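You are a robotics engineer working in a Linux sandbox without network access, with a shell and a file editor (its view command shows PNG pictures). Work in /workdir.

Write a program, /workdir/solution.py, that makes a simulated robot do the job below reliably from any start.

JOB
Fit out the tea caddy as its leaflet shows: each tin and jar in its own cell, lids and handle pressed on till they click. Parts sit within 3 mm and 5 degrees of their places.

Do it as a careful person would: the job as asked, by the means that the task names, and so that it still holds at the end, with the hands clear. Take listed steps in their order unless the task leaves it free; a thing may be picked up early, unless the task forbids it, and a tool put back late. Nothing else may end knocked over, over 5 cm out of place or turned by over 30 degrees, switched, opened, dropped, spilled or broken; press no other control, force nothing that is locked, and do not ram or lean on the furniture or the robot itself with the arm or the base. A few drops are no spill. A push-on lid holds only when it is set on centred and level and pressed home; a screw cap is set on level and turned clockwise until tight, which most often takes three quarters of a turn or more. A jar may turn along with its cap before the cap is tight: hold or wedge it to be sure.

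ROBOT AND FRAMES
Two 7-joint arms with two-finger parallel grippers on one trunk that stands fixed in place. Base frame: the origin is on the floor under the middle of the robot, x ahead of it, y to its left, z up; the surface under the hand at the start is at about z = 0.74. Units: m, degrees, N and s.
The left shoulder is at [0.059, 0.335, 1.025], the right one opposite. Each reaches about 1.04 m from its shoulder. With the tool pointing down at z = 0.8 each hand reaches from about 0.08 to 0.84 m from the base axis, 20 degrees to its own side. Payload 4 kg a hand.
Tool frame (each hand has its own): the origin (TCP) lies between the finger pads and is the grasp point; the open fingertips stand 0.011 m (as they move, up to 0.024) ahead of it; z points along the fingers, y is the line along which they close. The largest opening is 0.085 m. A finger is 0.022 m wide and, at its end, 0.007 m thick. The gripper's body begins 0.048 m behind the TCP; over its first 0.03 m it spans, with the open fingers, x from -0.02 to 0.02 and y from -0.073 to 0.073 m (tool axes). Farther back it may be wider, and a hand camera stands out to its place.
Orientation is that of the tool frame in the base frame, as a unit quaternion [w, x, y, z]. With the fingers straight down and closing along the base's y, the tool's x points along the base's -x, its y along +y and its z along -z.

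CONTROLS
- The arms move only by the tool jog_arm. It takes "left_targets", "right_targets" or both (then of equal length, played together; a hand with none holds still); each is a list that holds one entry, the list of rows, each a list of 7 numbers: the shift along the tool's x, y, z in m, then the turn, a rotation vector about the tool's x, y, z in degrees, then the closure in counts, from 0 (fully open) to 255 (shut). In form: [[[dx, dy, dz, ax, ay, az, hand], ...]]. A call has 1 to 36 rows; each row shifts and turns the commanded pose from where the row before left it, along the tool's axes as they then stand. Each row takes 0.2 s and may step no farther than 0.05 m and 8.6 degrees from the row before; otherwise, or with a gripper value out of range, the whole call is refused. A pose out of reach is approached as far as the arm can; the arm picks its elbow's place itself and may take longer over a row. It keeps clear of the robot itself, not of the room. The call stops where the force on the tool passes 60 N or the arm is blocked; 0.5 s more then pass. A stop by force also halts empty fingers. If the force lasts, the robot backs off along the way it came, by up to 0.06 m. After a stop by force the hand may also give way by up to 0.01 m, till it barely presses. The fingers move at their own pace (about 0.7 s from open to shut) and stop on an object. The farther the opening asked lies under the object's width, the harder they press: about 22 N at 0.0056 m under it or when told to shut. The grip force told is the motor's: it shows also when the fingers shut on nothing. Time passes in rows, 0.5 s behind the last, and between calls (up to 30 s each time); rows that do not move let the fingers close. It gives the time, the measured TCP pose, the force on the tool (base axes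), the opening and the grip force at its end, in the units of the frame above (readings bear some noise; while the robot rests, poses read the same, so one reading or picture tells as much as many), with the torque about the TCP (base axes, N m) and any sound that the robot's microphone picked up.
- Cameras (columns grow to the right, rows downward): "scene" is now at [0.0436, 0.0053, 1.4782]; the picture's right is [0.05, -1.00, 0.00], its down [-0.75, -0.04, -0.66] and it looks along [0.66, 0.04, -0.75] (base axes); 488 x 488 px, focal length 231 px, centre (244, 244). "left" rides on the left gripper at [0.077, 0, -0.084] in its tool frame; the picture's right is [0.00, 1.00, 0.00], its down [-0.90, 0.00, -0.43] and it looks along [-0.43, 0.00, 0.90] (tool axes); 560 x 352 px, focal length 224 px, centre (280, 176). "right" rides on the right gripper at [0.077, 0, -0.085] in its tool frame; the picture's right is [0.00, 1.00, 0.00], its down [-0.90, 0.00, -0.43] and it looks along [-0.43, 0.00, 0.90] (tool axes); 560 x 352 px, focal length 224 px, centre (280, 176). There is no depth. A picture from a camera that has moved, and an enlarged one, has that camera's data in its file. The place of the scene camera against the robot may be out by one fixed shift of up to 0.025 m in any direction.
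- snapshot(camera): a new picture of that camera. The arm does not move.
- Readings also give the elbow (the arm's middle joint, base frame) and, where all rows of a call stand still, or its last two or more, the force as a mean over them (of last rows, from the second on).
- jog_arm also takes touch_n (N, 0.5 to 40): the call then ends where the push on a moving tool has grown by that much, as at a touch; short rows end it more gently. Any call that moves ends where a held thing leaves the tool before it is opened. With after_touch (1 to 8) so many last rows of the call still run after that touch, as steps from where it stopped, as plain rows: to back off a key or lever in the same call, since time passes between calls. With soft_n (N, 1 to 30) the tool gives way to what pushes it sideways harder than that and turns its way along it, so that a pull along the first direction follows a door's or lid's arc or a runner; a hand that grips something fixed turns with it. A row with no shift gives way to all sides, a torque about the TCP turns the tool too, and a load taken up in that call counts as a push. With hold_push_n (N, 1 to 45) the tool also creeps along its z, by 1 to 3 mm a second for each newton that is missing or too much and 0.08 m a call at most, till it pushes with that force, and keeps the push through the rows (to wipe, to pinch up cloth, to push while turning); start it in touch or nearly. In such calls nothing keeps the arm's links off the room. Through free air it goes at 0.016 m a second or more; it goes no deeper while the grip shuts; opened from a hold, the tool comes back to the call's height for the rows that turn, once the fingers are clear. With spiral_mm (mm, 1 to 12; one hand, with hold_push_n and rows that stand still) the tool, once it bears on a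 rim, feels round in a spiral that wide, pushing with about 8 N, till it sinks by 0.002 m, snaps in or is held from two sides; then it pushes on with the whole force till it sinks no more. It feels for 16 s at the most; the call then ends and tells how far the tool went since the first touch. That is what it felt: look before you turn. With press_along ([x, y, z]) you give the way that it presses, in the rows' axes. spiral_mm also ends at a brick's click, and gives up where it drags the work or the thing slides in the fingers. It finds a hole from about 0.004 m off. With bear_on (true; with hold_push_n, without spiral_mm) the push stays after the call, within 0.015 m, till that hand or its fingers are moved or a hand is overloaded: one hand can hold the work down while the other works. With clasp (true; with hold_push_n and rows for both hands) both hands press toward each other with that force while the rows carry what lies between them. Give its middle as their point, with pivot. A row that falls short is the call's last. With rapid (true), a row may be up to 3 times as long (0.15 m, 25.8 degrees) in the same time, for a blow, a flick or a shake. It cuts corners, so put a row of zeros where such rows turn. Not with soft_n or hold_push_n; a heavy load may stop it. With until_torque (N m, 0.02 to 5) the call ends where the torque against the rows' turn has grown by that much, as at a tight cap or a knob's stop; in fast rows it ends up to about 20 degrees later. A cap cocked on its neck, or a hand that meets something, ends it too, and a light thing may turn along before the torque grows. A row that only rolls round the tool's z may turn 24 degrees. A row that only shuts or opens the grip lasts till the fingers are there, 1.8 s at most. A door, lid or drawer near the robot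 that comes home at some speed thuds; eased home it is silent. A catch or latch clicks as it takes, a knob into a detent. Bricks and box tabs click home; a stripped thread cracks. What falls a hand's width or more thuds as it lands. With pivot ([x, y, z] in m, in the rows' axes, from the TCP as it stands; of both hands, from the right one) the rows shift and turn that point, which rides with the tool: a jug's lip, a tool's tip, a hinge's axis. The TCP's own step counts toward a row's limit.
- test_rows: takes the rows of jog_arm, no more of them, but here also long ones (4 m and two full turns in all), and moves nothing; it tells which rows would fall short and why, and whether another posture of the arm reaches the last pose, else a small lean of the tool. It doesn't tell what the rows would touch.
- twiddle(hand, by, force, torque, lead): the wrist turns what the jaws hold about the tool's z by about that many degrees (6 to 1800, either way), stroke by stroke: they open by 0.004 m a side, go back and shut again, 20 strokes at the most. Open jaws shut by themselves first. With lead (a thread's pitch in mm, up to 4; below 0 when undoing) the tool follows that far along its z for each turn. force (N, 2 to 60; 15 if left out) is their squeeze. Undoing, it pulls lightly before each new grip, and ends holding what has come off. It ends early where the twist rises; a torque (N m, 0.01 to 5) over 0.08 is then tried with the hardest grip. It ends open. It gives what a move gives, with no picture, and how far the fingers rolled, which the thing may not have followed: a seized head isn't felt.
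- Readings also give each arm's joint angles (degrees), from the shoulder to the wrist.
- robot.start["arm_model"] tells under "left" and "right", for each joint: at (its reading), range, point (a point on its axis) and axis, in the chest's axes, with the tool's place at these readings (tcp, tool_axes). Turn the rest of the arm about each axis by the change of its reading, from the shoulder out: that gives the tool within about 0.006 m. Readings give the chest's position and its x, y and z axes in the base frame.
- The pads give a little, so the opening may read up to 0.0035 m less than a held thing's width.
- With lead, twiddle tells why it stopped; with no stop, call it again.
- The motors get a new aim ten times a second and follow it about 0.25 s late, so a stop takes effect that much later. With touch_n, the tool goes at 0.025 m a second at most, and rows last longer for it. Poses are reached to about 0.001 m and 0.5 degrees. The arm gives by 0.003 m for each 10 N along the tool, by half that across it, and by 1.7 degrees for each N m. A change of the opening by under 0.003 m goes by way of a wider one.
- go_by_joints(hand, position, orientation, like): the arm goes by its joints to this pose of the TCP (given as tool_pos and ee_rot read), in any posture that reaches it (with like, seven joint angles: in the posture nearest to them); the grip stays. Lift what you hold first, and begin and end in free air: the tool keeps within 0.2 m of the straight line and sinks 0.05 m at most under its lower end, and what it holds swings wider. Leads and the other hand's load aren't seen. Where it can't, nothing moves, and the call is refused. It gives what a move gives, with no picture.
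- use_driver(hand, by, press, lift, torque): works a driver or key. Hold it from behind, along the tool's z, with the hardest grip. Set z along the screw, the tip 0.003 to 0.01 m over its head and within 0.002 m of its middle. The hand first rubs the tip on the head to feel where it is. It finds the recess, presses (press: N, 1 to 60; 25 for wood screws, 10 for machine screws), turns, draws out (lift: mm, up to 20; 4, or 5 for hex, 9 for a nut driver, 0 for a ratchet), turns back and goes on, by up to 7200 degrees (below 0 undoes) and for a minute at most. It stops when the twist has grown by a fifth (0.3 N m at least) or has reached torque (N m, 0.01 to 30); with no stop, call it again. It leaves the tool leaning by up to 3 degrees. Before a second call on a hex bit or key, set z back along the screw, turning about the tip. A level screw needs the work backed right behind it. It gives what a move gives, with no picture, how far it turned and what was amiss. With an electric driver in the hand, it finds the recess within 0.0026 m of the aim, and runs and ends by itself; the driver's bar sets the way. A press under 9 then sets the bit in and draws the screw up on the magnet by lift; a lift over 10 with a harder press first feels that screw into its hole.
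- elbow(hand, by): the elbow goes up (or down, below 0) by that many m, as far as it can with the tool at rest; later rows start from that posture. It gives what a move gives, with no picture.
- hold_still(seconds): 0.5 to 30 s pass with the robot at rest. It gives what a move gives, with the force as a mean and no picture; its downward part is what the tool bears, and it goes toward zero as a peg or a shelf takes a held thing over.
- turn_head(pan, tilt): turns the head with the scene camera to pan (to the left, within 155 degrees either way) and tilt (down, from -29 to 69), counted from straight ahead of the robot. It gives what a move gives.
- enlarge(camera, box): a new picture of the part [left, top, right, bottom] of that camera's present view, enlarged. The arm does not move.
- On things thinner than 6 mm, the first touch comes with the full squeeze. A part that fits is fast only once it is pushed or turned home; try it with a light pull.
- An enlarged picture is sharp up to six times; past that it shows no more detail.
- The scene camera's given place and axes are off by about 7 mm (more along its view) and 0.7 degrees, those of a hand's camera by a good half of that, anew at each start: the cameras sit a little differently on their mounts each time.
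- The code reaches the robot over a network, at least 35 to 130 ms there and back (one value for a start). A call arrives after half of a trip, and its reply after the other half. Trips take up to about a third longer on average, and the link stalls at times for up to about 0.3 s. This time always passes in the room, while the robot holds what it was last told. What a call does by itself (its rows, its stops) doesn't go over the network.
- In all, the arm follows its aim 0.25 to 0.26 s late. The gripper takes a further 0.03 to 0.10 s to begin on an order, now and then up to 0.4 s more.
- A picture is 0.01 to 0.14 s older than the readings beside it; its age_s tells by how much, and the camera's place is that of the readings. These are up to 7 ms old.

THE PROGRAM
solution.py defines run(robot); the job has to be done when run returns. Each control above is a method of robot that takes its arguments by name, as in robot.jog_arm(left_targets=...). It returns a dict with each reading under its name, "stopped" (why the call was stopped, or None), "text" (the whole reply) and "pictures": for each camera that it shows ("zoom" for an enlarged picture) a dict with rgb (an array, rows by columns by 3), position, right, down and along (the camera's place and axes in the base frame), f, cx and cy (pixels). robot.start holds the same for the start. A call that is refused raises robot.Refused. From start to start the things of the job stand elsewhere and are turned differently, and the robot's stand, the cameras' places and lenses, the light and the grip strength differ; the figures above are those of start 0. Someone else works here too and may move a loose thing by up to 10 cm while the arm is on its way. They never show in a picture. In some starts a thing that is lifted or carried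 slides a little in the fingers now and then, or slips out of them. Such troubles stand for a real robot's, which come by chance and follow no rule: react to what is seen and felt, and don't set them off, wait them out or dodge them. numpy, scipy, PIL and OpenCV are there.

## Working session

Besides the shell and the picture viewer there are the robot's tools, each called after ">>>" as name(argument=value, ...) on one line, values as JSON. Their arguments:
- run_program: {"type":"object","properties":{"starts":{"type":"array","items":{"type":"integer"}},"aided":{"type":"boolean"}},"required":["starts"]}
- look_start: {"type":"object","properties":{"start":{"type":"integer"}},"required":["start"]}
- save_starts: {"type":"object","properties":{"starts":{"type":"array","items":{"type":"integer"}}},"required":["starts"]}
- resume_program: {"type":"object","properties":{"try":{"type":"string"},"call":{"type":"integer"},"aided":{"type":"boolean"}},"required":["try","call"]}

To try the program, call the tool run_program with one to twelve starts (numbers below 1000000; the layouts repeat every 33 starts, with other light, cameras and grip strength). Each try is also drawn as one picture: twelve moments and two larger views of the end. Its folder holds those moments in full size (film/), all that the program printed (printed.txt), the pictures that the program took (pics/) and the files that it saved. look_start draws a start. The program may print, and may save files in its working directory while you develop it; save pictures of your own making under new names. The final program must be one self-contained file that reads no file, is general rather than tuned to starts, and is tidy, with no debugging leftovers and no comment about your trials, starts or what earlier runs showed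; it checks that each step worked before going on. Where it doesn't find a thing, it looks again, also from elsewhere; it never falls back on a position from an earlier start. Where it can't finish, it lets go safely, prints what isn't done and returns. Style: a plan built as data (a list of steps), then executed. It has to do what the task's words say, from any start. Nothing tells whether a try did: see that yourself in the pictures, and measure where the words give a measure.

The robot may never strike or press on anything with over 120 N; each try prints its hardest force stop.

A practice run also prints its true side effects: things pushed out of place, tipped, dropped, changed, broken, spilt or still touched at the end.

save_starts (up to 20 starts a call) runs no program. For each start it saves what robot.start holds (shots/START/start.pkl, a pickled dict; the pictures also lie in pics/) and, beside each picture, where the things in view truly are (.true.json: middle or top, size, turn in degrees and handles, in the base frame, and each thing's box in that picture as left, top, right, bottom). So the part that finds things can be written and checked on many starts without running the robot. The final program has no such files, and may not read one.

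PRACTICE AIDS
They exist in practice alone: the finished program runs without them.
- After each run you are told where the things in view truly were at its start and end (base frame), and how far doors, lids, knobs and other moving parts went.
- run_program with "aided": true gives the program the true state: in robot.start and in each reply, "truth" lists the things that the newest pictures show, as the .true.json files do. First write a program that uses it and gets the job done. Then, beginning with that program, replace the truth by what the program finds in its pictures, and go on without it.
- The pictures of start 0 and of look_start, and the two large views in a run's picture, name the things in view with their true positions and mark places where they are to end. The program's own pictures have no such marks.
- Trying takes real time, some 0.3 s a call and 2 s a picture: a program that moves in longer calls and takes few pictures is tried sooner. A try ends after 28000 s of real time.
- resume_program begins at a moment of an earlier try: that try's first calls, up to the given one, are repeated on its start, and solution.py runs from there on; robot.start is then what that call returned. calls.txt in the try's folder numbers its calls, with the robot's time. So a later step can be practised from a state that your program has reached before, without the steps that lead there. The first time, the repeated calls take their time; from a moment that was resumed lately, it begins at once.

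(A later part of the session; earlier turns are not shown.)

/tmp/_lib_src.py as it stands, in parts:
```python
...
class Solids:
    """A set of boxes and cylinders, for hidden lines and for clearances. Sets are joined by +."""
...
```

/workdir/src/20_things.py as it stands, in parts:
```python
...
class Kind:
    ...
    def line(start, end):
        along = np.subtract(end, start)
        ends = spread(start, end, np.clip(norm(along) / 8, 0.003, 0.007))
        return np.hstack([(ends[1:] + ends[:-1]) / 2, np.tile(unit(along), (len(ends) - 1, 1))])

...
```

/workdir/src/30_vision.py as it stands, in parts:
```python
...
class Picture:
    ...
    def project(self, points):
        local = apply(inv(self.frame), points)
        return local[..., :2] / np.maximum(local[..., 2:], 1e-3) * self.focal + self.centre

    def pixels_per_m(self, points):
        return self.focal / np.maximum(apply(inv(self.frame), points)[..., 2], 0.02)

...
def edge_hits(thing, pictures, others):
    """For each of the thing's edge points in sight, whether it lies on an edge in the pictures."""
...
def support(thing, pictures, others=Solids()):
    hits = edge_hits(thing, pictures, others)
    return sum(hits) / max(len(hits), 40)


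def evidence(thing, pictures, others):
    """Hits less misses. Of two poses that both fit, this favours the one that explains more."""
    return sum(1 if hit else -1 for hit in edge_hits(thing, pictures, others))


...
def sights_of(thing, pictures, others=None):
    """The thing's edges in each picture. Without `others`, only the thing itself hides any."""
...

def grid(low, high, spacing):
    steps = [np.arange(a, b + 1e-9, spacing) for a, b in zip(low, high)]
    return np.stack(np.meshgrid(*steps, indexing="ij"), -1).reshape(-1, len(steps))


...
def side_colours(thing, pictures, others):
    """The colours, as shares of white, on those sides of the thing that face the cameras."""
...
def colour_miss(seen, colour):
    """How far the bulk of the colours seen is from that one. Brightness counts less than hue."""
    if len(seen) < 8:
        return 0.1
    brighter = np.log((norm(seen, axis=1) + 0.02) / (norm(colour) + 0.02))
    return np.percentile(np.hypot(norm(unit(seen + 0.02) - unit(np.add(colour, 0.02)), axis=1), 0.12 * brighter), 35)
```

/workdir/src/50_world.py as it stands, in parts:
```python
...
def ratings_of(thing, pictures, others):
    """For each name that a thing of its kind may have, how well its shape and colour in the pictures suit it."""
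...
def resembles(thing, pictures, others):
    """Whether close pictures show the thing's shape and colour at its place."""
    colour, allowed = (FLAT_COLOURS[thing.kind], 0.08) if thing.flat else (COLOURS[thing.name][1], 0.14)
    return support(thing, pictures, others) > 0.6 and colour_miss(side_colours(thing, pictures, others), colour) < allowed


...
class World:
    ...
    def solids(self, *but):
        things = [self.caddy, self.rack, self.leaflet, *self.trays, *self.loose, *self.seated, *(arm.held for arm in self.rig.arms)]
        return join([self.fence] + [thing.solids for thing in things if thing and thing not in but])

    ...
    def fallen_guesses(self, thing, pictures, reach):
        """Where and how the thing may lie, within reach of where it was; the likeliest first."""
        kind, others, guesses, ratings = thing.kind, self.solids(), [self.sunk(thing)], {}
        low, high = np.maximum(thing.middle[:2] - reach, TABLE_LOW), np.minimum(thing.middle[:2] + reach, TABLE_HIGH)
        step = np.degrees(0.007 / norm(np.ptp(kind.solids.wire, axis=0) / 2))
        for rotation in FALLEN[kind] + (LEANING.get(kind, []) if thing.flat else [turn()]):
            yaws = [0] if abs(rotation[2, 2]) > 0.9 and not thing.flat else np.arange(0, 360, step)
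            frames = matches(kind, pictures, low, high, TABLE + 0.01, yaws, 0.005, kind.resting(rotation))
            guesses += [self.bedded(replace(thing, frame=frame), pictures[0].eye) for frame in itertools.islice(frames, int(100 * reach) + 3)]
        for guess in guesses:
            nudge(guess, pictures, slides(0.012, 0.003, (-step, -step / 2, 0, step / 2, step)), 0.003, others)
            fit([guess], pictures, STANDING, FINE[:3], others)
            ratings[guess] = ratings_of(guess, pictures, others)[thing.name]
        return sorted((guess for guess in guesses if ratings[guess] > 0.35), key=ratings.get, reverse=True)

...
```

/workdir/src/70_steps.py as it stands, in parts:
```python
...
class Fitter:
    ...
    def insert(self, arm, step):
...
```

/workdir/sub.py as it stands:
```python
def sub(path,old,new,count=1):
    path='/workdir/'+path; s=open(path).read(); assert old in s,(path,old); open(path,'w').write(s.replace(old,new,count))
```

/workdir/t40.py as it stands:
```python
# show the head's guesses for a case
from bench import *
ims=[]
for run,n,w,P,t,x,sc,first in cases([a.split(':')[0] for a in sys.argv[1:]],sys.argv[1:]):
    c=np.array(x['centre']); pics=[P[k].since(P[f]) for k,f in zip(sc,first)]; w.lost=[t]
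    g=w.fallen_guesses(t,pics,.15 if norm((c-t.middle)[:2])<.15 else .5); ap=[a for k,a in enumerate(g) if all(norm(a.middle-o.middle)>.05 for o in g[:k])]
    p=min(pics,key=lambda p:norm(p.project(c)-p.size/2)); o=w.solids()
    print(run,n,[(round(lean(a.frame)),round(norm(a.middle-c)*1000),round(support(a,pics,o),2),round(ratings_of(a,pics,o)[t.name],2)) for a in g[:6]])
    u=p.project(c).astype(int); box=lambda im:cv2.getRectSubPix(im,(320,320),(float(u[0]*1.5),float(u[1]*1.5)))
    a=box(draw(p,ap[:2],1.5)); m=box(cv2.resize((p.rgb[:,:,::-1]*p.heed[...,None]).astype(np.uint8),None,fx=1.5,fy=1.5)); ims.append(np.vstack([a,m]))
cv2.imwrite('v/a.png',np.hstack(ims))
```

```bash
cd /workdir && cat t30.py; cat dl.sh fl.sh st.sh; head -c 1500 /tmp/cases.txt
```

```text
# kinematic mock: whole job with perfect sight; things are displaced at random.  t30.py seed count [share]
from t10 import *
import builtins
RP=Replay('runs/013_start7')
def setp(arm,f):
    R=arm.rig.readings; s=arm.side; R[s+'_tool_pos']=f[:3,3].tolist(); R[s+'_ee_rot']=np.roll(Rotation.from_matrix(f[:3,:3]).as_quat(),1).tolist()
    j=arm.joints(f); R[s+'_joint angles']=(j*np.where(np.arange(7)%2,1,-arm.sign)).tolist(); R[s+'_elbow']=arm.shoulder+turn(z=j[0])@turn(y=j[1])@UP*UPPER_ARM; arm.aim=f
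    if arm.held: arm.held.frame=f@arm.hold.frame
def follow(self,way,**o):
    f=way[-1]
    if not self.reaches(f,7): print('   beyond reach',self.side,f[:3,3],self.joints(f).round())
    setp(self,f); return False
Arm.follow=follow; Arm.cross=lambda s,g:s.move(g)
def grip(self,o): self.rig.readings[self.side+'_grip_width']=o or self._w
Arm.grip=grip
def lower(self,h,force): setp(self,shifted(self.aim,UP*(h+.012-self.aim[2,3]))); return True
Arm.lower=lower
_co=Handler.close_on
def co(self,arm,thing,hold,tool):
    arm._w=hold.width; d=hold.depth; _co(self,arm,thing,replace(hold,depth=max(d,.003)),tool)
Handler.close_on=co
class Pic: eye=np.zeros(3); given=pose()
Rig.look=lambda *a:Pic()
World.measure=lambda *a,**k:True
World.check=lambda *a:[]
World.search=lambda s:s.park()
Fitter.enter=staticmethod(lambda arm,tool:True)
def press(self,arm,tool): setp(arm,tool); return True
Fitter.press=press
def displace(w,t,rng,fall):
    home=t.middle; f0=t.frame
    for _ in range(300):
        if fall: xy=home[:2]+rng.normal(0,.08,2); f=upright((*xy,w.floor(xy)),rng.uniform(0,360))@t.kind.resting(FALLEN[t.kind][0])
        else: xy=home[:2]+turn(z=rng.uniform(0,360))[:2,0]*rng.uniform(.04,.1); f=upright((*xy,w.floor(xy)))
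        t.frame=f; ly=w.leaflet.frame[1,3]
        if t.solids.gap(w.solids(t),.01)>.004 and xy[1]>ly-.56: return
    t.frame=f0
def mock(s,rng,share,fall):
    f=Fitter(RP); w=true_world(s); w.rig=f.rig; f.world=w; f.handler=Handler(w); w.surveyed=True; out=[]
    for a in f.rig.arms: setp(a,a.rest)
    for t in w.loose:
        if not t.flat and rng.random()<share: displace(w,t,rng,False)
    for k,step in enumerate(PLAN):
        c=[t for t in w.loose if t.name==step.part]
        if not c: break
        if rng.random()<fall:
            for o in c[1:]: o.name='x'+o.name
            displace(w,c[0],rng,True)
        for att in range(3):
            try:
                if att: f.recover()
                f.carry_out(step); break
            except Trouble as e:
                t=next((a.held for a in f.rig.arms if a.held),c[0]); out.append(f'[{k} {str(e)[:34]} {t.middle[:2].round(2)} lean {lean(t.frame):.0f} gap {t.solids.gap(w.solids(t),.05)*1000:.0f}]')
        else: return out[:-2]+['FAILED']
        for o in w.loose: o.name=o.name.lstrip('x')
    return out
_tw=true_world
def true_world(s):
    w=_tw(s); lids=[t for t in w.loose if t.kind is LID]; r=np.random.default_rng(s)
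    while len(lids)<4:
        t=Thing('lid',LID,upright((r.uniform(.38,.88),w.leaflet.frame[1,3]-r.uniform(.1,.5),.74))); t.frame[2,3]=w.floor(t.middle)
        if t.solids.gap(w.solids(),.02)>=.02: w.loose.append(t); lids.append(t)
    return w
if __name__=='__main__':
    seed,N,share,fall=int(sys.argv[1]),int(sys.argv[2]),float(sys.argv[3]),float(sys.argv[4])
    for i in range(seed,seed+N):
        t0=time.time(); o=mock(i%33,np.random.default_rng(i),share,fall); print(i,round(time.time()-t0),*o,flush=True)
#!/bin/sh
# dl.sh run [n] : drop-related log lines
grep -E "DROP|EXAMIN|>> |TROUBLE|GIVE UP|FAILED|  D .*\[\(|Traceback|== END" runs/$1/log.txt | sed -e 's/  */ /g' -e 's/tool z in part/tz/' -e 's/ cpu.*//' -e 's/ yaw 0.0//' -e 's/!! TROUBLE the/!!/' -e 's/pinch \[[^]]*\]//' -e 's/short divider/SD/g' -e 's/long divider/LD/g'| cut -c1-130 | awk '/DROP|!!/{p=1} p' | uniq -c | sed -e 's/^ *1 //' | head -${2:-40}
#!/bin/sh
# fl.sh run : for each give-up, the lines since the last drop
./dl.sh $1 2000 | sed -e 's/ err / /' -e "s/'err /'/" -e 's/ D detect/ D/' | awk '/DROP/{n=0; delete b} {b[n++]=$0} /GIVE UP/{ if(n>1 && !(b[0] ~ /^x/)) {for(i=0;i<n;i++) if (i<'${2:-12}' || i>=n-3) print b[i]; print ""}; n=0; delete b}' | cut -c1-118
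#!/bin/sh
# st.sh runprefix : short status of runs
for d in runs/$1*; do echo "## $d: $(grep -c '== STEP' $d/log.txt) steps, $(grep '== END' $d/log.txt)"; awk '/== STEP/{s=$3} /PRINT|Traceback|Error/{print "  [" s "] " substr($0,1,150)}' $d/log.txt | uniq -c | head -${2:-12}; done
018_start11 122 short divider [0.606, 0.396, 0.763] 90 [ -1. -23.]
018_start11 271 green tea [0.649, -0.055, 0.782] 0 [-0. -1.]
018_start11 333 mint tea [0.459, -0.154, 0.78] 90 [ -16. -204.]
018_start11 600 lid [0.458, -0.15, 0.748] 0 [  66. -206.]
018_start11 688 lid [0.445, -0.299, 0.748] 0 [-1.  2.]
018_start11 845 coffee [0.912, -0.266, 0.776] 0 [4. 4.]
018_start11 874 coffee [0.959, -0.422, 0.764] 90 [ 230. -247.]
018_start11 924 cocoa [0.389, -0.531, 0.765] 90 [ -17. -162.]
018_start11 1068 honey [0.749, -0.114, 0.773] 72 [ 55. -24.]
018_start12 61 short divider [0.443, 0.07, 0.752] 90 [44. -7.]
018_start12 353 short divider [0.415, 0.101, 0.77] 0 [-6. -0.]
018_start12 760 black tea [0.852, -0.372, 0.765] 90 [ 140. -211.]
018_start12 846 green tea [0.723, -0.022, 0.782] 0 [2. 1.]
018_start12 924 mint tea [0.605, 0.025, 0.765] 90 [81. -8.]
018_start12 1035 lid [0.656, 0.03, 0.748] 0 [3. 2.]
018_start12 2264 sugar [0.614, 0.105, 0.776] 0 [89.  4.]
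018_start12 2512 honey [0.665, -0.17, 0.77] 90 [ 106. -202.]
018_start14 58 short divider [0.598, 0.294, 0.751] 84 [-3. 31.]
018_start14 197 long divider [0.649, 0.414, 0.763] 90 [24.  4.]
018_start14 288 black tea [0.602, -0.095, 0.773] 97 [ -10. -125.]
018_start14 453 lemon tea [0.534, -0.045, 0.782] 0 [ 62. -84.]
018_start14 512 lid [0.591, -0.027, 0.748] 180 [32. 46.]
018_start14 778 lid [0.452, -0.026, 0.748] 180 [-23. -44.]
018_start14 1035 lid [0.456, -0.02, 0.748] 180 [ 4. -1.]
018_start14 1432 sugar [0.38, -0.099, 0.76
```

```bash
cd /workdir && sed -i 's/w.surveyed=True/w.first_scene=[1]/' t30.py && timeout 550 python t40.py 023_start81:72 023_start82:92 023_start87:115 023_start86:696 018_start11:122 018_start21:125
```

```text
018_start11 122 [(45, 86, np.float64(0.96), np.float64(0.96)), (90, 2, np.float64(0.95), np.float64(0.95)), (90, 2, np.float64(0.79), np.float64(0.79)), (45, 114, np.float64(0.67), np.float64(0.67)), (45, 98, np.float64(0.59), np.float64(0.59)), (0, 54, np.float64(0.55), np.float64(0.55))]
018_start21 125 [(0, 165, np.float64(0.88), np.float64(0.88)), (0, 167, np.float64(0.83), np.float64(0.83)), (0, 204, np.float64(0.8), np.float64(0.8)), (0, 204, np.float64(0.8), np.float64(0.8)), (45, 139, np.float64(0.81), np.float64(0.7)), (45, 145, np.float64(0.82), np.float64(0.67))]
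023_start81 72 [(45, 77, np.float64(0.95), np.float64(0.94)), (45, 90, np.float64(0.95), np.float64(0.93)), (45, 81, np.float64(0.94), np.float64(0.93)), (45, 79, np.float64(0.95), np.float64(0.92)), (45, 79, np.float64(0.95), np.float64(0.92)), (90, 1, np.float64(0.91), np.float64(0.91))]
023_start82 92 [(45, 158, np.float64(0.96), np.float64(0.91)), (45, 143, np.float64(0.95), np.float64(0.9)), (0, 185, np.float64(0.83), np.float64(0.83)), (90, 179, np.float64(0.77), np.float64(0.76)), (90, 4, np.float64(0.71), np.float64(0.71)), (0, 188, np.float64(0.66), np.float64(0.66))]
023_start86 696 [(0, 14, np.float64(0.94), np.float64(0.91)), (0, 183, np.float64(0.68), np.float64(0.61)), (0, 25, np.float64(0.81), np.float64(0.59)), (90, 76, np.float64(0.63), np.float64(0.55)), (90, 217, np.float64(0.61), np.float64(0.52)), (0, 192, np.float64(0.55), np.float64(0.51))]
023_start87 115 [(45, 161, np.float64(0.84), np.float64(0.84)), (45, 160, np.float64(0.83), np.float64(0.83)), (90, 11, np.float64(0.68), np.float64(0.68)), (90, 14, np.float64(0.66), np.float64(0.66)), (0, 33, np.float64(0.66), np.float64(0.59)), (0, 32, np.float64(0.65), np.float64(0.56))]
```

View /workdir/v/a.png

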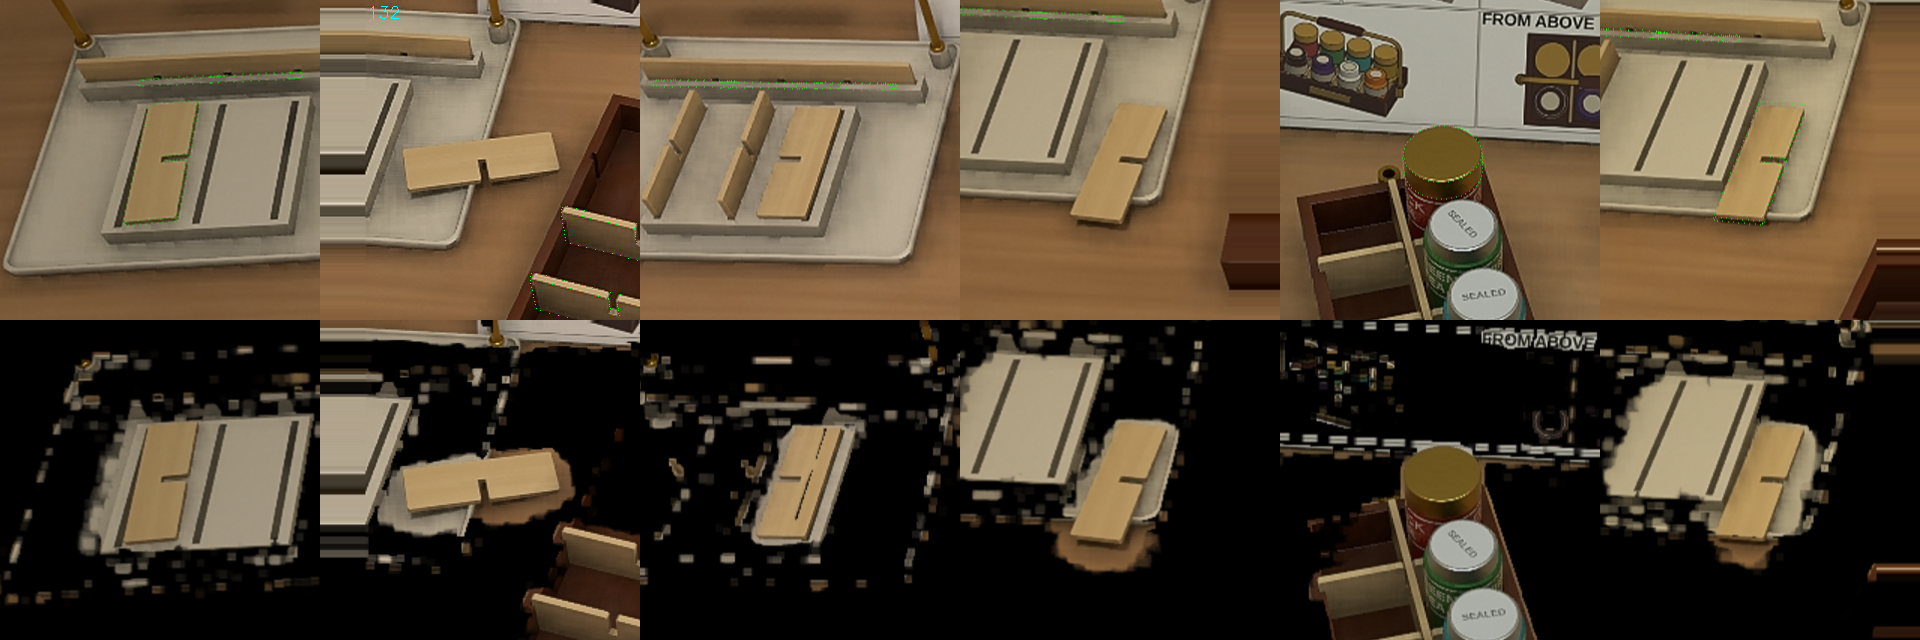

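```bash
cd /workdir && cat > /tmp/e2.py <<'EOF'
import sys; sys.path.insert(0,'/workdir')
from sub import sub
sub('src/30_vision.py','''def evidence(thing''','''def exposure(thing, pictures, others):
    """The share of the thing's edges that the others leave in sight."""
    return len(edge_hits(thing, pictures, others)) / max(len(edge_hits(thing, pictures, Solids())), 1)


def evidence(thing''')
sub('src/50_world.py',"ratings[guess] = ratings_of(guess, pictures, others)[thing.name]\n","ratings[guess] = ratings_of(guess, pictures, others)[thing.name] * exposure(guess, pictures, others) ** 0.5\n")
sub('src/50_world.py',"    return support(thing, pictures, others) > 0.6 and colour_miss(side_colours(thing, pictures, others), colour) < allowed\n",
"""    return (exposure(thing, pictures, others) > 0.4 and support(thing, pictures, others) > 0.6
            and colour_miss(side_colours(thing, pictures, others), colour) < allowed)
""")
EOF
python /tmp/e2.py; sed -i "s/round(support(a,pics,o),2),round(ratings_of(a,pics,o)\[t.name\],2))/round(float(support(a,pics,o)),2),round(exposure(a,pics,o),2))/" t40.py; timeout 550 python t40.py 023_start81:72 023_start82:92 023_start87:115 018_start11:122 018_start21:125 023_start79:262; cat t41.py
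```

```text
018_start11 122 [(45, 86, 0.96, 0.81), (90, 2, 0.95, 0.73), (90, 2, 0.79, 0.73), (45, 114, 0.67, 0.82), (45, 98, 0.59, 0.8), (45, 53, 0.52, 0.97)]
018_start21 125 [(0, 204, 0.8, 0.98), (0, 204, 0.8, 0.98), (0, 165, 0.88, 0.76), (0, 167, 0.83, 0.82), (45, 139, 0.81, 1.0), (45, 145, 0.82, 0.95)]
023_start79 262 [(45, 9, 0.72, 0.74), (45, 14, 0.62, 1.0), (45, 20, 0.58, 1.0), (45, 46, 0.56, 1.0), (45, 25, 0.63, 0.78), (45, 26, 0.55, 1.0)]
023_start81 72 [(45, 90, 0.95, 1.0), (45, 79, 0.95, 1.0), (45, 79, 0.95, 1.0), (45, 81, 0.94, 0.81), (45, 77, 0.95, 0.8), (90, 1, 0.91, 0.74)]
023_start82 92 [(45, 143, 0.95, 0.95), (45, 158, 0.96, 0.92), (0, 185, 0.83, 0.81), (90, 4, 0.71, 0.91), (0, 188, 0.66, 0.98), (45, 185, 0.62, 1.0)]
023_start87 115 [(45, 161, 0.84, 0.77), (45, 160, 0.83, 0.77), (90, 11, 0.68, 0.85), (90, 14, 0.66, 0.86), (45, 19, 0.55, 1.0), (0, 33, 0.66, 0.8)]
from bench import *
for run,n,w,P,t,x,sc,first in cases(sorted({a.split(':')[0] for a in sys.argv[1:]}),sys.argv[1:]):
    c=np.array(x['centre']); pics=[P[k].since(P[f]) for k,f in zip(sc,first)]; w.lost=[t]; o=w.solids(); kind=t.kind
    step=np.degrees(0.007 / norm(np.ptp(kind.solids.wire, axis=0) / 2))
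    for k,f in enumerate(itertools.islice(matches(kind,pics,c[:2]-.15,c[:2]+.15,TABLE+.01,np.arange(0,360,step),.005,kind.resting(FALLEN[kind][0])),30)):
        g=replace(t,frame=f)
        if norm(g.middle-c)<.04:
            b=w.bedded(g,pics[0].eye); e0=(b.middle-c)*1000; nudge(b,pics,slides(.012,.003,(-step,-step/2,0,step/2,step)),.003,o); e1=(b.middle-c)*1000; fit([b],pics,STANDING,FINE[:3],o)
            s=side_colours(b,pics,o); print(run,k,((g.middle-c)*1000).round(),e0.round(),e1.round(),((b.middle-c)*1000).round(),round(support(b,pics,o),2),len(s),np.median(s,0).round(2),round(colour_miss(s,FLAT_COLOURS.get(kind) or COLOURS[t.name][1]),2))
```

```bash
cd /workdir && cat > /tmp/e3.py <<'EOF'
import sys; sys.path.insert(0,'/workdir')
from sub import sub
sub('src/30_vision.py','''def exposure(thing, pictures, others):
    """The share of the thing's edges that the others leave in sight."""
    return len(edge_hits(thing, pictures, others)) / max(len(edge_hits(thing, pictures, Solids())), 1)


''','')
sub('src/30_vision.py','''def grid(low''','''def exposure(thing, pictures, others):
    """How much of the thing the best picture shows, as a share of its broadside. Seen edge-on, it would fit any line."""
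    areas = [cv2.contourArea(cv2.convexHull(np.float32(picture.project(points)))) / picture.pixels_per_m(thing.middle) ** 2
             for picture, points, _ in sights_of(thing, pictures, others)]
    return max(areas, default=0) / (thing.kind.height * np.ptp(thing.kind.solids.wire[:, 0]))


def grid(low''')
sub('src/50_world.py',"* exposure(guess, pictures, others) ** 0.5\n","* min(1, exposure(guess, pictures, others) / 0.45)\n")
EOF
python /tmp/e3.py;  timeout 550 python t40.py 023_start81:72 023_start82:92 023_start87:115 018_start11:122 018_start21:125 023_start79:262; python t41.py 018_start21:125
```

```text
018_start11 122 [(90, 2, 0.95, np.float64(0.81)), (90, 2, 0.79, np.float64(0.81)), (0, 54, 0.55, np.float64(0.67)), (90, 21, 0.54, np.float64(0.81)), (90, 61, 0.52, np.float64(0.82)), (45, 53, 0.52, np.float64(1.04))]
018_start21 125 [(0, 165, 0.88, np.float64(0.6)), (0, 167, 0.83, np.float64(0.61)), (0, 204, 0.8, np.float64(0.6)), (0, 204, 0.8, np.float64(0.6)), (90, 1, 0.6, np.float64(0.86)), (0, 80, 0.64, np.float64(0.45))]
023_start79 262 [(0, 23, 0.63, np.float64(0.73)), (0, 17, 0.62, np.float64(0.75)), (0, 25, 0.65, np.float64(0.75)), (3, 25, 0.63, np.float64(0.71)), (0, 5, 0.52, np.float64(0.77)), (90, 9, 0.54, np.float64(0.82))]
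023_start81 72 [(90, 1, 0.91, np.float64(0.79)), (90, 1, 0.91, np.float64(0.79)), (90, 2, 0.77, np.float64(0.79)), (90, 2, 0.75, np.float64(0.79)), (90, 16, 0.63, np.float64(0.8)), (90, 64, 0.63, np.float64(0.78))]
023_start82 92 [(0, 185, 0.83, np.float64(0.74)), (90, 4, 0.71, np.float64(0.86)), (0, 188, 0.66, np.float64(0.77)), (45, 185, 0.62, np.float64(1.02)), (90, 4, 0.61, np.float64(0.86)), (0, 192, 0.56, np.float64(0.77))]
023_start87 115 [(90, 11, 0.68, np.float64(0.85)), (90, 14, 0.66, np.float64(0.85)), (0, 33, 0.66, np.float64(0.47)), (0, 33, 0.63, np.float64(0.48)), (0, 33, 0.63, np.float64(0.47)), (45, 19, 0.55, np.float64(0.88))]
018_start21 0 [ 2.  3. -1.] [ 2.  3. -1.] [-1. -1. -1.] [-0. -1. -1.] 0.53 102 [1.01 0.9  0.71] 0.03
018_start21 9 [-13.  -3.  -1.] [-13.  -3.  -1.] [-1.  1. -1.] [-0. -1. -1.] 0.52 102 [1.01 0.9  0.71] 0.03
018_start21 14 [-3. 17. -1.] [-10.  14.   9.] [-7.  2.  9.] [-8.  1.  9.] 0.44 99 [1.01 0.9  0.7 ] 0.03
018_start21 25 [  2. -13.  -1.] [  2. -13.  -1.] [-1. -1. -1.] [-0. -1. -1.] 0.43 102 [1.01 0.9  0.71] 0.03
```

```bash
cd /workdir && cat runs/02[012]*/log.txt | grep '>> pick' | grep -v divider | sed -e 's/.*tool z in part \[[^,]*,[^,]*, \([^]]*\)\].*/\1/' | sort | uniq -c; cat runs/02[012]*/log.txt | grep TROUBLE | sed -e 's/\(black\|green\|mint\|lemon\) tea/TIN/; s/coffee\|cocoa\|sugar\|honey/JAR/' | cut -c1-90 | sort | uniq -c | sort -rn; for s in 78 79 80 81 82 83 84 85 86 87; do echo "# $s"; ./fl.sh 023_start$s 7; done | cut -c1-112 | head -150
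```

```text
      1 -0.0
     27 -0.56
     19 -0.81
     43 -0.91
    122 -0.98
    317 -1.0
      8 !! TROUBLE the handle does not go home
      8 !! TROUBLE no grip on the TIN is free
      5 !! TROUBLE the TIN is not as it was
      4 !! TROUBLE the lid is not as it was
      3 !! TROUBLE the JAR slipped out of the hand
      2 !! TROUBLE the short divider slipped out of the hand
      2 !! TROUBLE the TIN slipped out of the hand
      2 !! TROUBLE the JAR is not as it was
      1 !! TROUBLE the right arm was stopped: stopped in row 1 (right hand): the force on the tool
      1 !! TROUBLE the long divider slipped out of the hand
      1 !! TROUBLE the long divider can't be set down in this hold
      1 !! TROUBLE the handle slipped out of the hand
      1 !! TROUBLE the handle is not in sight
      1 !! TROUBLE the fingers did not close on the lid
# 78
# 79
 DROP LD foot [684. 410.6 769. ]
!! LD slipped out of the hand
 EXAMINE LD [746. 410.5 765.6] 45 [72. -5.5 5.6] yaw 0.2 lean 45.0/44
 EXAMINED None
 EXAMINE LD [720.7 368. 790.6] 45 [ 46.7 -48. 30.6] yaw 0.3 lean 45.0/44
 EXAMINED [673.8 415.5 760. ] 41 [-0.2 -0.5 -0. ] yaw 0.3 lean 41.0/44
 D_fallen [('LD', [674.0, 415.0, 760.0], 41, '[-0.2 -0.5 -0. ] yaw 0.3 lean 41.0/44')] lost []
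      4 !! TROUBLE no grip on the LD is free
!! GIVE UP 3 LD

 DROP sugar foot [ 451. -273.1 802.6]
!! sugar slipped out of the hand
 EXAMINE sugar [ 447.6 -325.9 764.3] 90 [-1.4 3.1 -0.7] lean 90.0/90
 EXAMINED [ 447.7 -328.4 764.3] 90 [-1.3 0.6 -0.7] lean 90.0/90
 D_fallen [('sugar', [448.0, -328.0, 764.0], 90, '[-1.3 0.6 -0.7] lean 90.0/90')] lost []
 >> pick right cost 5.4  tz [0.59, -0.0, -0.81] at [ 461.2 -372.7 773.9]
      3 !! TROUBLE no free way for the left hand
!! GIVE UP 14 sugar

# 80
 DROP LD foot [675.3 412.5 768.8]
!! LD slipped out of the hand
 EXAMINE LD [747.7 407.7 765.6] 45 [70.7 -7.3 5.6] yaw -0.5 lean 45.0/44
 EXAMINED None
 EXAMINE LD [670.7 405.2 768.1] 45 [-6.3 -9.8 8.1] yaw -0.2 lean 45.0/44
 EXAMINED [675.9 414.3 759. ] 42 [-1.1 -0.7 -1. ] yaw -0.3 lean 41.7/44
 D_fallen [('LD', [676.0, 414.0, 759.0], 42, '[-1.1 -0.7 -1. ] yaw -0.3 lean 41.7/44')] lost []
      4 !! TROUBLE no grip on the LD is free
!! GIVE UP 3 LD

# 81
 DROP SD foot [606. 349.9 806.1]
!! SD slipped out of the hand
 EXAMINE SD [676.1 443.2 780.6] 45 [ 71.1 -26.8 14.6] yaw 89.8 lean 45.0/0
 EXAMINED None
 EXAMINE SD [675.9 347.1 780.6] 45 [ 70.9 -21.9 17.6] yaw 89.6 lean 45.0/90
 EXAMINED [705.8 392.2 812.7] 167 [100.8 -17.8 46.7] yaw -89.0 lean 167.4/0
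 D_fallen [('SD', [706.0, 392.0, 813.0], 167, '[100.8 -17.8 46.7] yaw -89.0 lean 167.4/0')] lost []
 D_fallen [('SD', [705.0, 408.0, 801.0], 167, '[100.9 38.7 38.3] yaw -89.1 lean 166.8/90')] lost []
!! TROUBLE no grip on the SD is free
!! GIVE UP 2 SD

!! TROUBLE no grip on the LD is free
 EXAMINE SD [676.1 401.2 780.6] 45 [72.1 32.2 17.6] yaw 89.8 lean 45.0/90
 EXAMINED None
 EXAMINE SD [676. 348. 780.6] 45 [ 72. -21. 17.6] yaw 89.7 lean 45.0/90
 EXAMINED None
 EXAMINE SD [744.6 443. 765.6] 45 [140.6 74. 2.6] yaw -89.9 lean 45.0/90
 EXAMINED None
 D_fallen [('SD', [706.0, 418.0, 796.0], 167, '[102.2 48.8 32.9] yaw -89.0 lean 166.6/90')] lost []
      3 !! TROUBLE no grip on the LD is free
!! GIVE UP 3 LD

# 82
 DROP SD foot [592.8 317.9 846. ]
!! SD slipped out of the hand
 EXAMINE SD [678. 400.3 778.1] 45 [ 73. -69.7 12.1] yaw 89.8 lean 45.0/0
 EXAMINED [703.7 371.7 804.7] 0 [ 98.7 -98.3 38.7] yaw -90.0 lean 0.0/0
 D_fallen [('SD', [704.0, 372.0, 805.0], 0, '[ 98.7 -98.3 38.7] yaw -90.0 lean 0.0/0')] lost []
 >> pick left cost 3.2  tz [0.0, -0.0, -1.0] at [605.8 471. 791.5]
      5 !! TROUBLE no grip on the SD is free
!! GIVE UP 2 SD

      5 !! TROUBLE no grip on the LD is free
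!! GIVE UP 3 LD

 DROP black tea foot [546.3 -18.4 852.6]
!! black tea slipped out of the hand
 D [('lid', [333.0, -74.0, 748.0], 0, '[-247.9 -83.8 -0.4] lean 0.0/0')] lost ['black tea']
 EXAMINE black tea [495.4 26.3 764.3] 90 [ 41.4 -10.7 0.3] lean 90.0/90
 EXAMINED [453.9 37.4 764.3] 90 [-0.1 0.4 0.3] lean 90.0/90
 D_fallen [('black tea', [454.0, 37.0, 764.0], 90, '[-0.1 0.4 0.3] lean 90.0/90')] lost []
 >> pick left cost 1.0  tz [0.0, -0.0, -1.0] at [580.6 10.9 764.1]
 >> put_down left cost 0.0  tz [0.0, 0.0, -1.0] at [ 410.1 -180.2 764.7]
      4 !! TROUBLE no grip on the black tea is free
!! GIVE UP 4 black tea

 DROP lemon tea foot [ 641.6 -150.5 850.1]
!! lemon tea slipped out of the hand
 EXAMINE lemon tea [ 646.5 -211.2 769.3] 90 [-0.5 4.8 0.3] lean 90.0/90
 EXAMINED [ 648.3 -216.6 769.3] 90 [ 1.3 -0.6 0.3] lean 90.0/90
 D_fallen [('lemon tea', [648.0, -217.0, 769.0], 90, '[ 1.3 -0.6 0.3] lean 90.0/90')] lost []
 >> pick right cost 15.8  tz [-0.95, -0.0, -0.31] at [ 645.5 -243. 784. ]
 >> put_down right cost 2.7  tz [-0.95, -0.0, -0.31] at [ 556.7 -132.3 812.8]
 >> pick right cost 1.0  tz [0.0, -0.0, -1.0] at [ 570.7 -140.3 817.5]
!! GIVE UP 8 lid on the black tea

# 83
 DROP coffee foot [ 463.8 -354.1 843.2]
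!! coffee slipped out of the hand
 EXAMINE coffee [ 487.8 -393. 764.3] 90 [-1.2 0. -0.7] lean 90.0/90
 EXAMINED [ 490.3 -394.1 765. ] 90 [ 1.3 -1.1 -0. ] lean 90.0/90
 D_fallen [('coffee', [490.0, -394.0, 765.0], 90, '[ 1.3 -1.1 -0. ] lean 90.0/90')] lost []
 >> pick right cost 5.4  tz [0.74, -0.0, -0.67] at [ 513.6 -432.4 777.2]
!! TROUBLE go_by_joints was refused: it found no way there; nothing moved
 >> hand_over right cost 0.2  tz [0.99, 0.0, -0.16] at [ 600. 0. 1000.]
!! fingers did not close on the coffee
!! GIVE UP 12 coffee

 >> put_down right cost 0.0  tz [0.99, 0.0, -0.16] at [410. 70.7 789. ]
!! TROUBLE go_by_joints was refused: it found no way there; nothing moved
 >> pick right cost 1.0  tz [0.0, -0.0, -1.0] at [ 549.8 -155.3 824.9]
!! cocoa slipped out of the hand
 D [('cocoa', [551.0, -163.0, 781.0], 0, '[-0.3 0.8 -0.3] lean 0.0/0')] lost []
 >> pick right cost 1.0  tz [0.0, -0.0, -1.0] at [ 550.7 -163.2 824.9]
      4 !! TROUBLE go_by_joints was refused: it found no way there; nothing moved
!! GIVE UP 13 cocoa

 >> put_down right cost 1.2  tz [-0.0, -0.0, -1.0] at [ 369.7 -419.9 820.4]
 >> pick right cost 1.0  tz [0.0, -0.0, -1.0] at [ 673.1 -159.3 824.9]
      5 !! TROUBLE go_by_joints was refused: it found no way there; nothing moved
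!! GIVE UP 14 sugar

# 84
 DROP green tea foot [701.8 -44.7 784.9]
!! green tea slipped out of the hand
 EXAMINE green tea [682.8 9.9 764.3] 90 [ 5.8 -12.1 -0.7] lean 90.0/90
 EXAMINED [676.9 21.2 765.4] 89 [-0.1 -0.8 0.4] lean 89.1/90
 D_fallen [('green tea', [677.0, 21.0, 765.0], 89, '[-0.1 -0.8 0.4] lean 89.1/90')] lost []
 >> pick left cost 14.8  tz [0.87, -0.0, -0.5] at [668.7 49.7 779. ]
      2 !! TROUBLE no free way for the right hand
 >> pick left cost 25.8  tz [-0.95, -0.0, -0.31] at [470.1 514.7 782.5]
 >> pick left cost 1.0  tz [0.0, -0.0, -1.0] at [ 330.2 -182.8 812.5]
!! GIVE UP 5 green tea

 >> pick right cost 2.1  tz [0.41, -0.0, -0.91] at [ 819.5 -428.2 815.1]
 >> pick right cost 3.9  tz [-0.41, -0.0, -0.91] at [ 563. -177.4 771.8]
!! GIVE UP 9 lid on the green tea

# 85
 DROP LD foot [659.6 363.9 768.7]
!! LD slipped out of the hand
 EXAMINE LD [744.5 361.8 765.6] 45 [103.5 -3.2 2.6] yaw 3.0 lean 45.0/90
 EXAMINED None
 EXAMINE LD [678.2 356.3 778.1] 45 [37.2 -8.7 15.1] yaw 2.9 lean 45.0/90
 EXAMINED [645. 424.4 764.9] 90 [ 4. 59.4 1.9] yaw 0.4 lean 90.0/90
 D_fallen [('LD', [645.0, 424.0, 765.0], 90, '[ 4. 59.4 1.9] yaw 0.4 lean 90.0/90')] lost []
 >> pick left cost 1.6  tz [0.0, -0.0, -1.0] at [ 490.4 -149.5 785.5]
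      3 !! LD does not go home
!! GIVE UP 3 LD

# 86
 DROP lid foot [657.2 105.4 874. ]
!! lid slipped out of the hand
 EXAMINE lid [476.4 50. 840.1] 180 [-180.6 -56. 9.1] lean 180.0/0
 EXAMINED None
 EXAMINE lid [617.4 116.3 817.6] 90 [-39.6 10.3 -13.4] lean 90.0/0
 EXAMINED None
```

```bash
cd /workdir && grep -n -A14 "DROP long" runs/023_start79/log.txt | cut -c1-140 | head -5; grep -n -B14 "EXAMINED \[673.8" runs/023_start79/log.txt | grep -E "enlarge|snap" ; cat t36.py
```

```text
331:   DROP long divider foot [684.  410.6 769. ]
332-261 367.5 jog l 5  [0.6571, 0.3961, 0.8117] F [0.1, 0.0, -0.3] w 0.0166  
333-262 368.4 jog l 1  [0.657, 0.3962, 0.8118] F [-0.4, -0.2, -1.1] w 0.0  
334-!! TROUBLE the long divider slipped out of the hand
335-PRINT long divider: the long divider slipped out of the hand
368-279 enlarge {'camera': 'left'} 
370-282 enlarge {'camera': 'left'} 
372-285 enlarge {'camera': 'left'} 
376-288 enlarge {'camera': 'left'} 
378-291 enlarge {'camera': 'left'} 
381-295 enlarge {'camera': 'left'} 
# montage of pictures: t36.py run call call ...
from lib import *
d='runs/'+sys.argv[1]; F=picfiles(d); ims=[]
for a in sys.argv[2:]:
    if ':' in a: d='runs/'+a.split(':')[0]; F=picfiles(d); a=a.split(':')[1]
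    n=min((k for k in F if k>=int(a))); im=cv2.imread(F[n]); s=400/im.shape[0]; im=cv2.resize(im,None,fx=s,fy=s,interpolation=cv2.INTER_AREA); cv2.putText(im,str(n),(4,18),0,.6,(0,255,255),2); ims.append(im)
rows=[[]]
for im in ims:
    if sum(i.shape[1] for i in rows[-1])+im.shape[1]>1300: rows.append([])
    rows[-1].append(im)
R=[np.hstack(r) for r in rows]; W=max(r.shape[1] for r in R); cv2.imwrite('v/a.png',np.vstack([np.pad(r,((0,0),(0,W-r.shape[1]),(0,0))) for r in R]))
```

```bash
cd /workdir && python t36.py 023_start79 288 291 295 300
```

```text
(no output)
```

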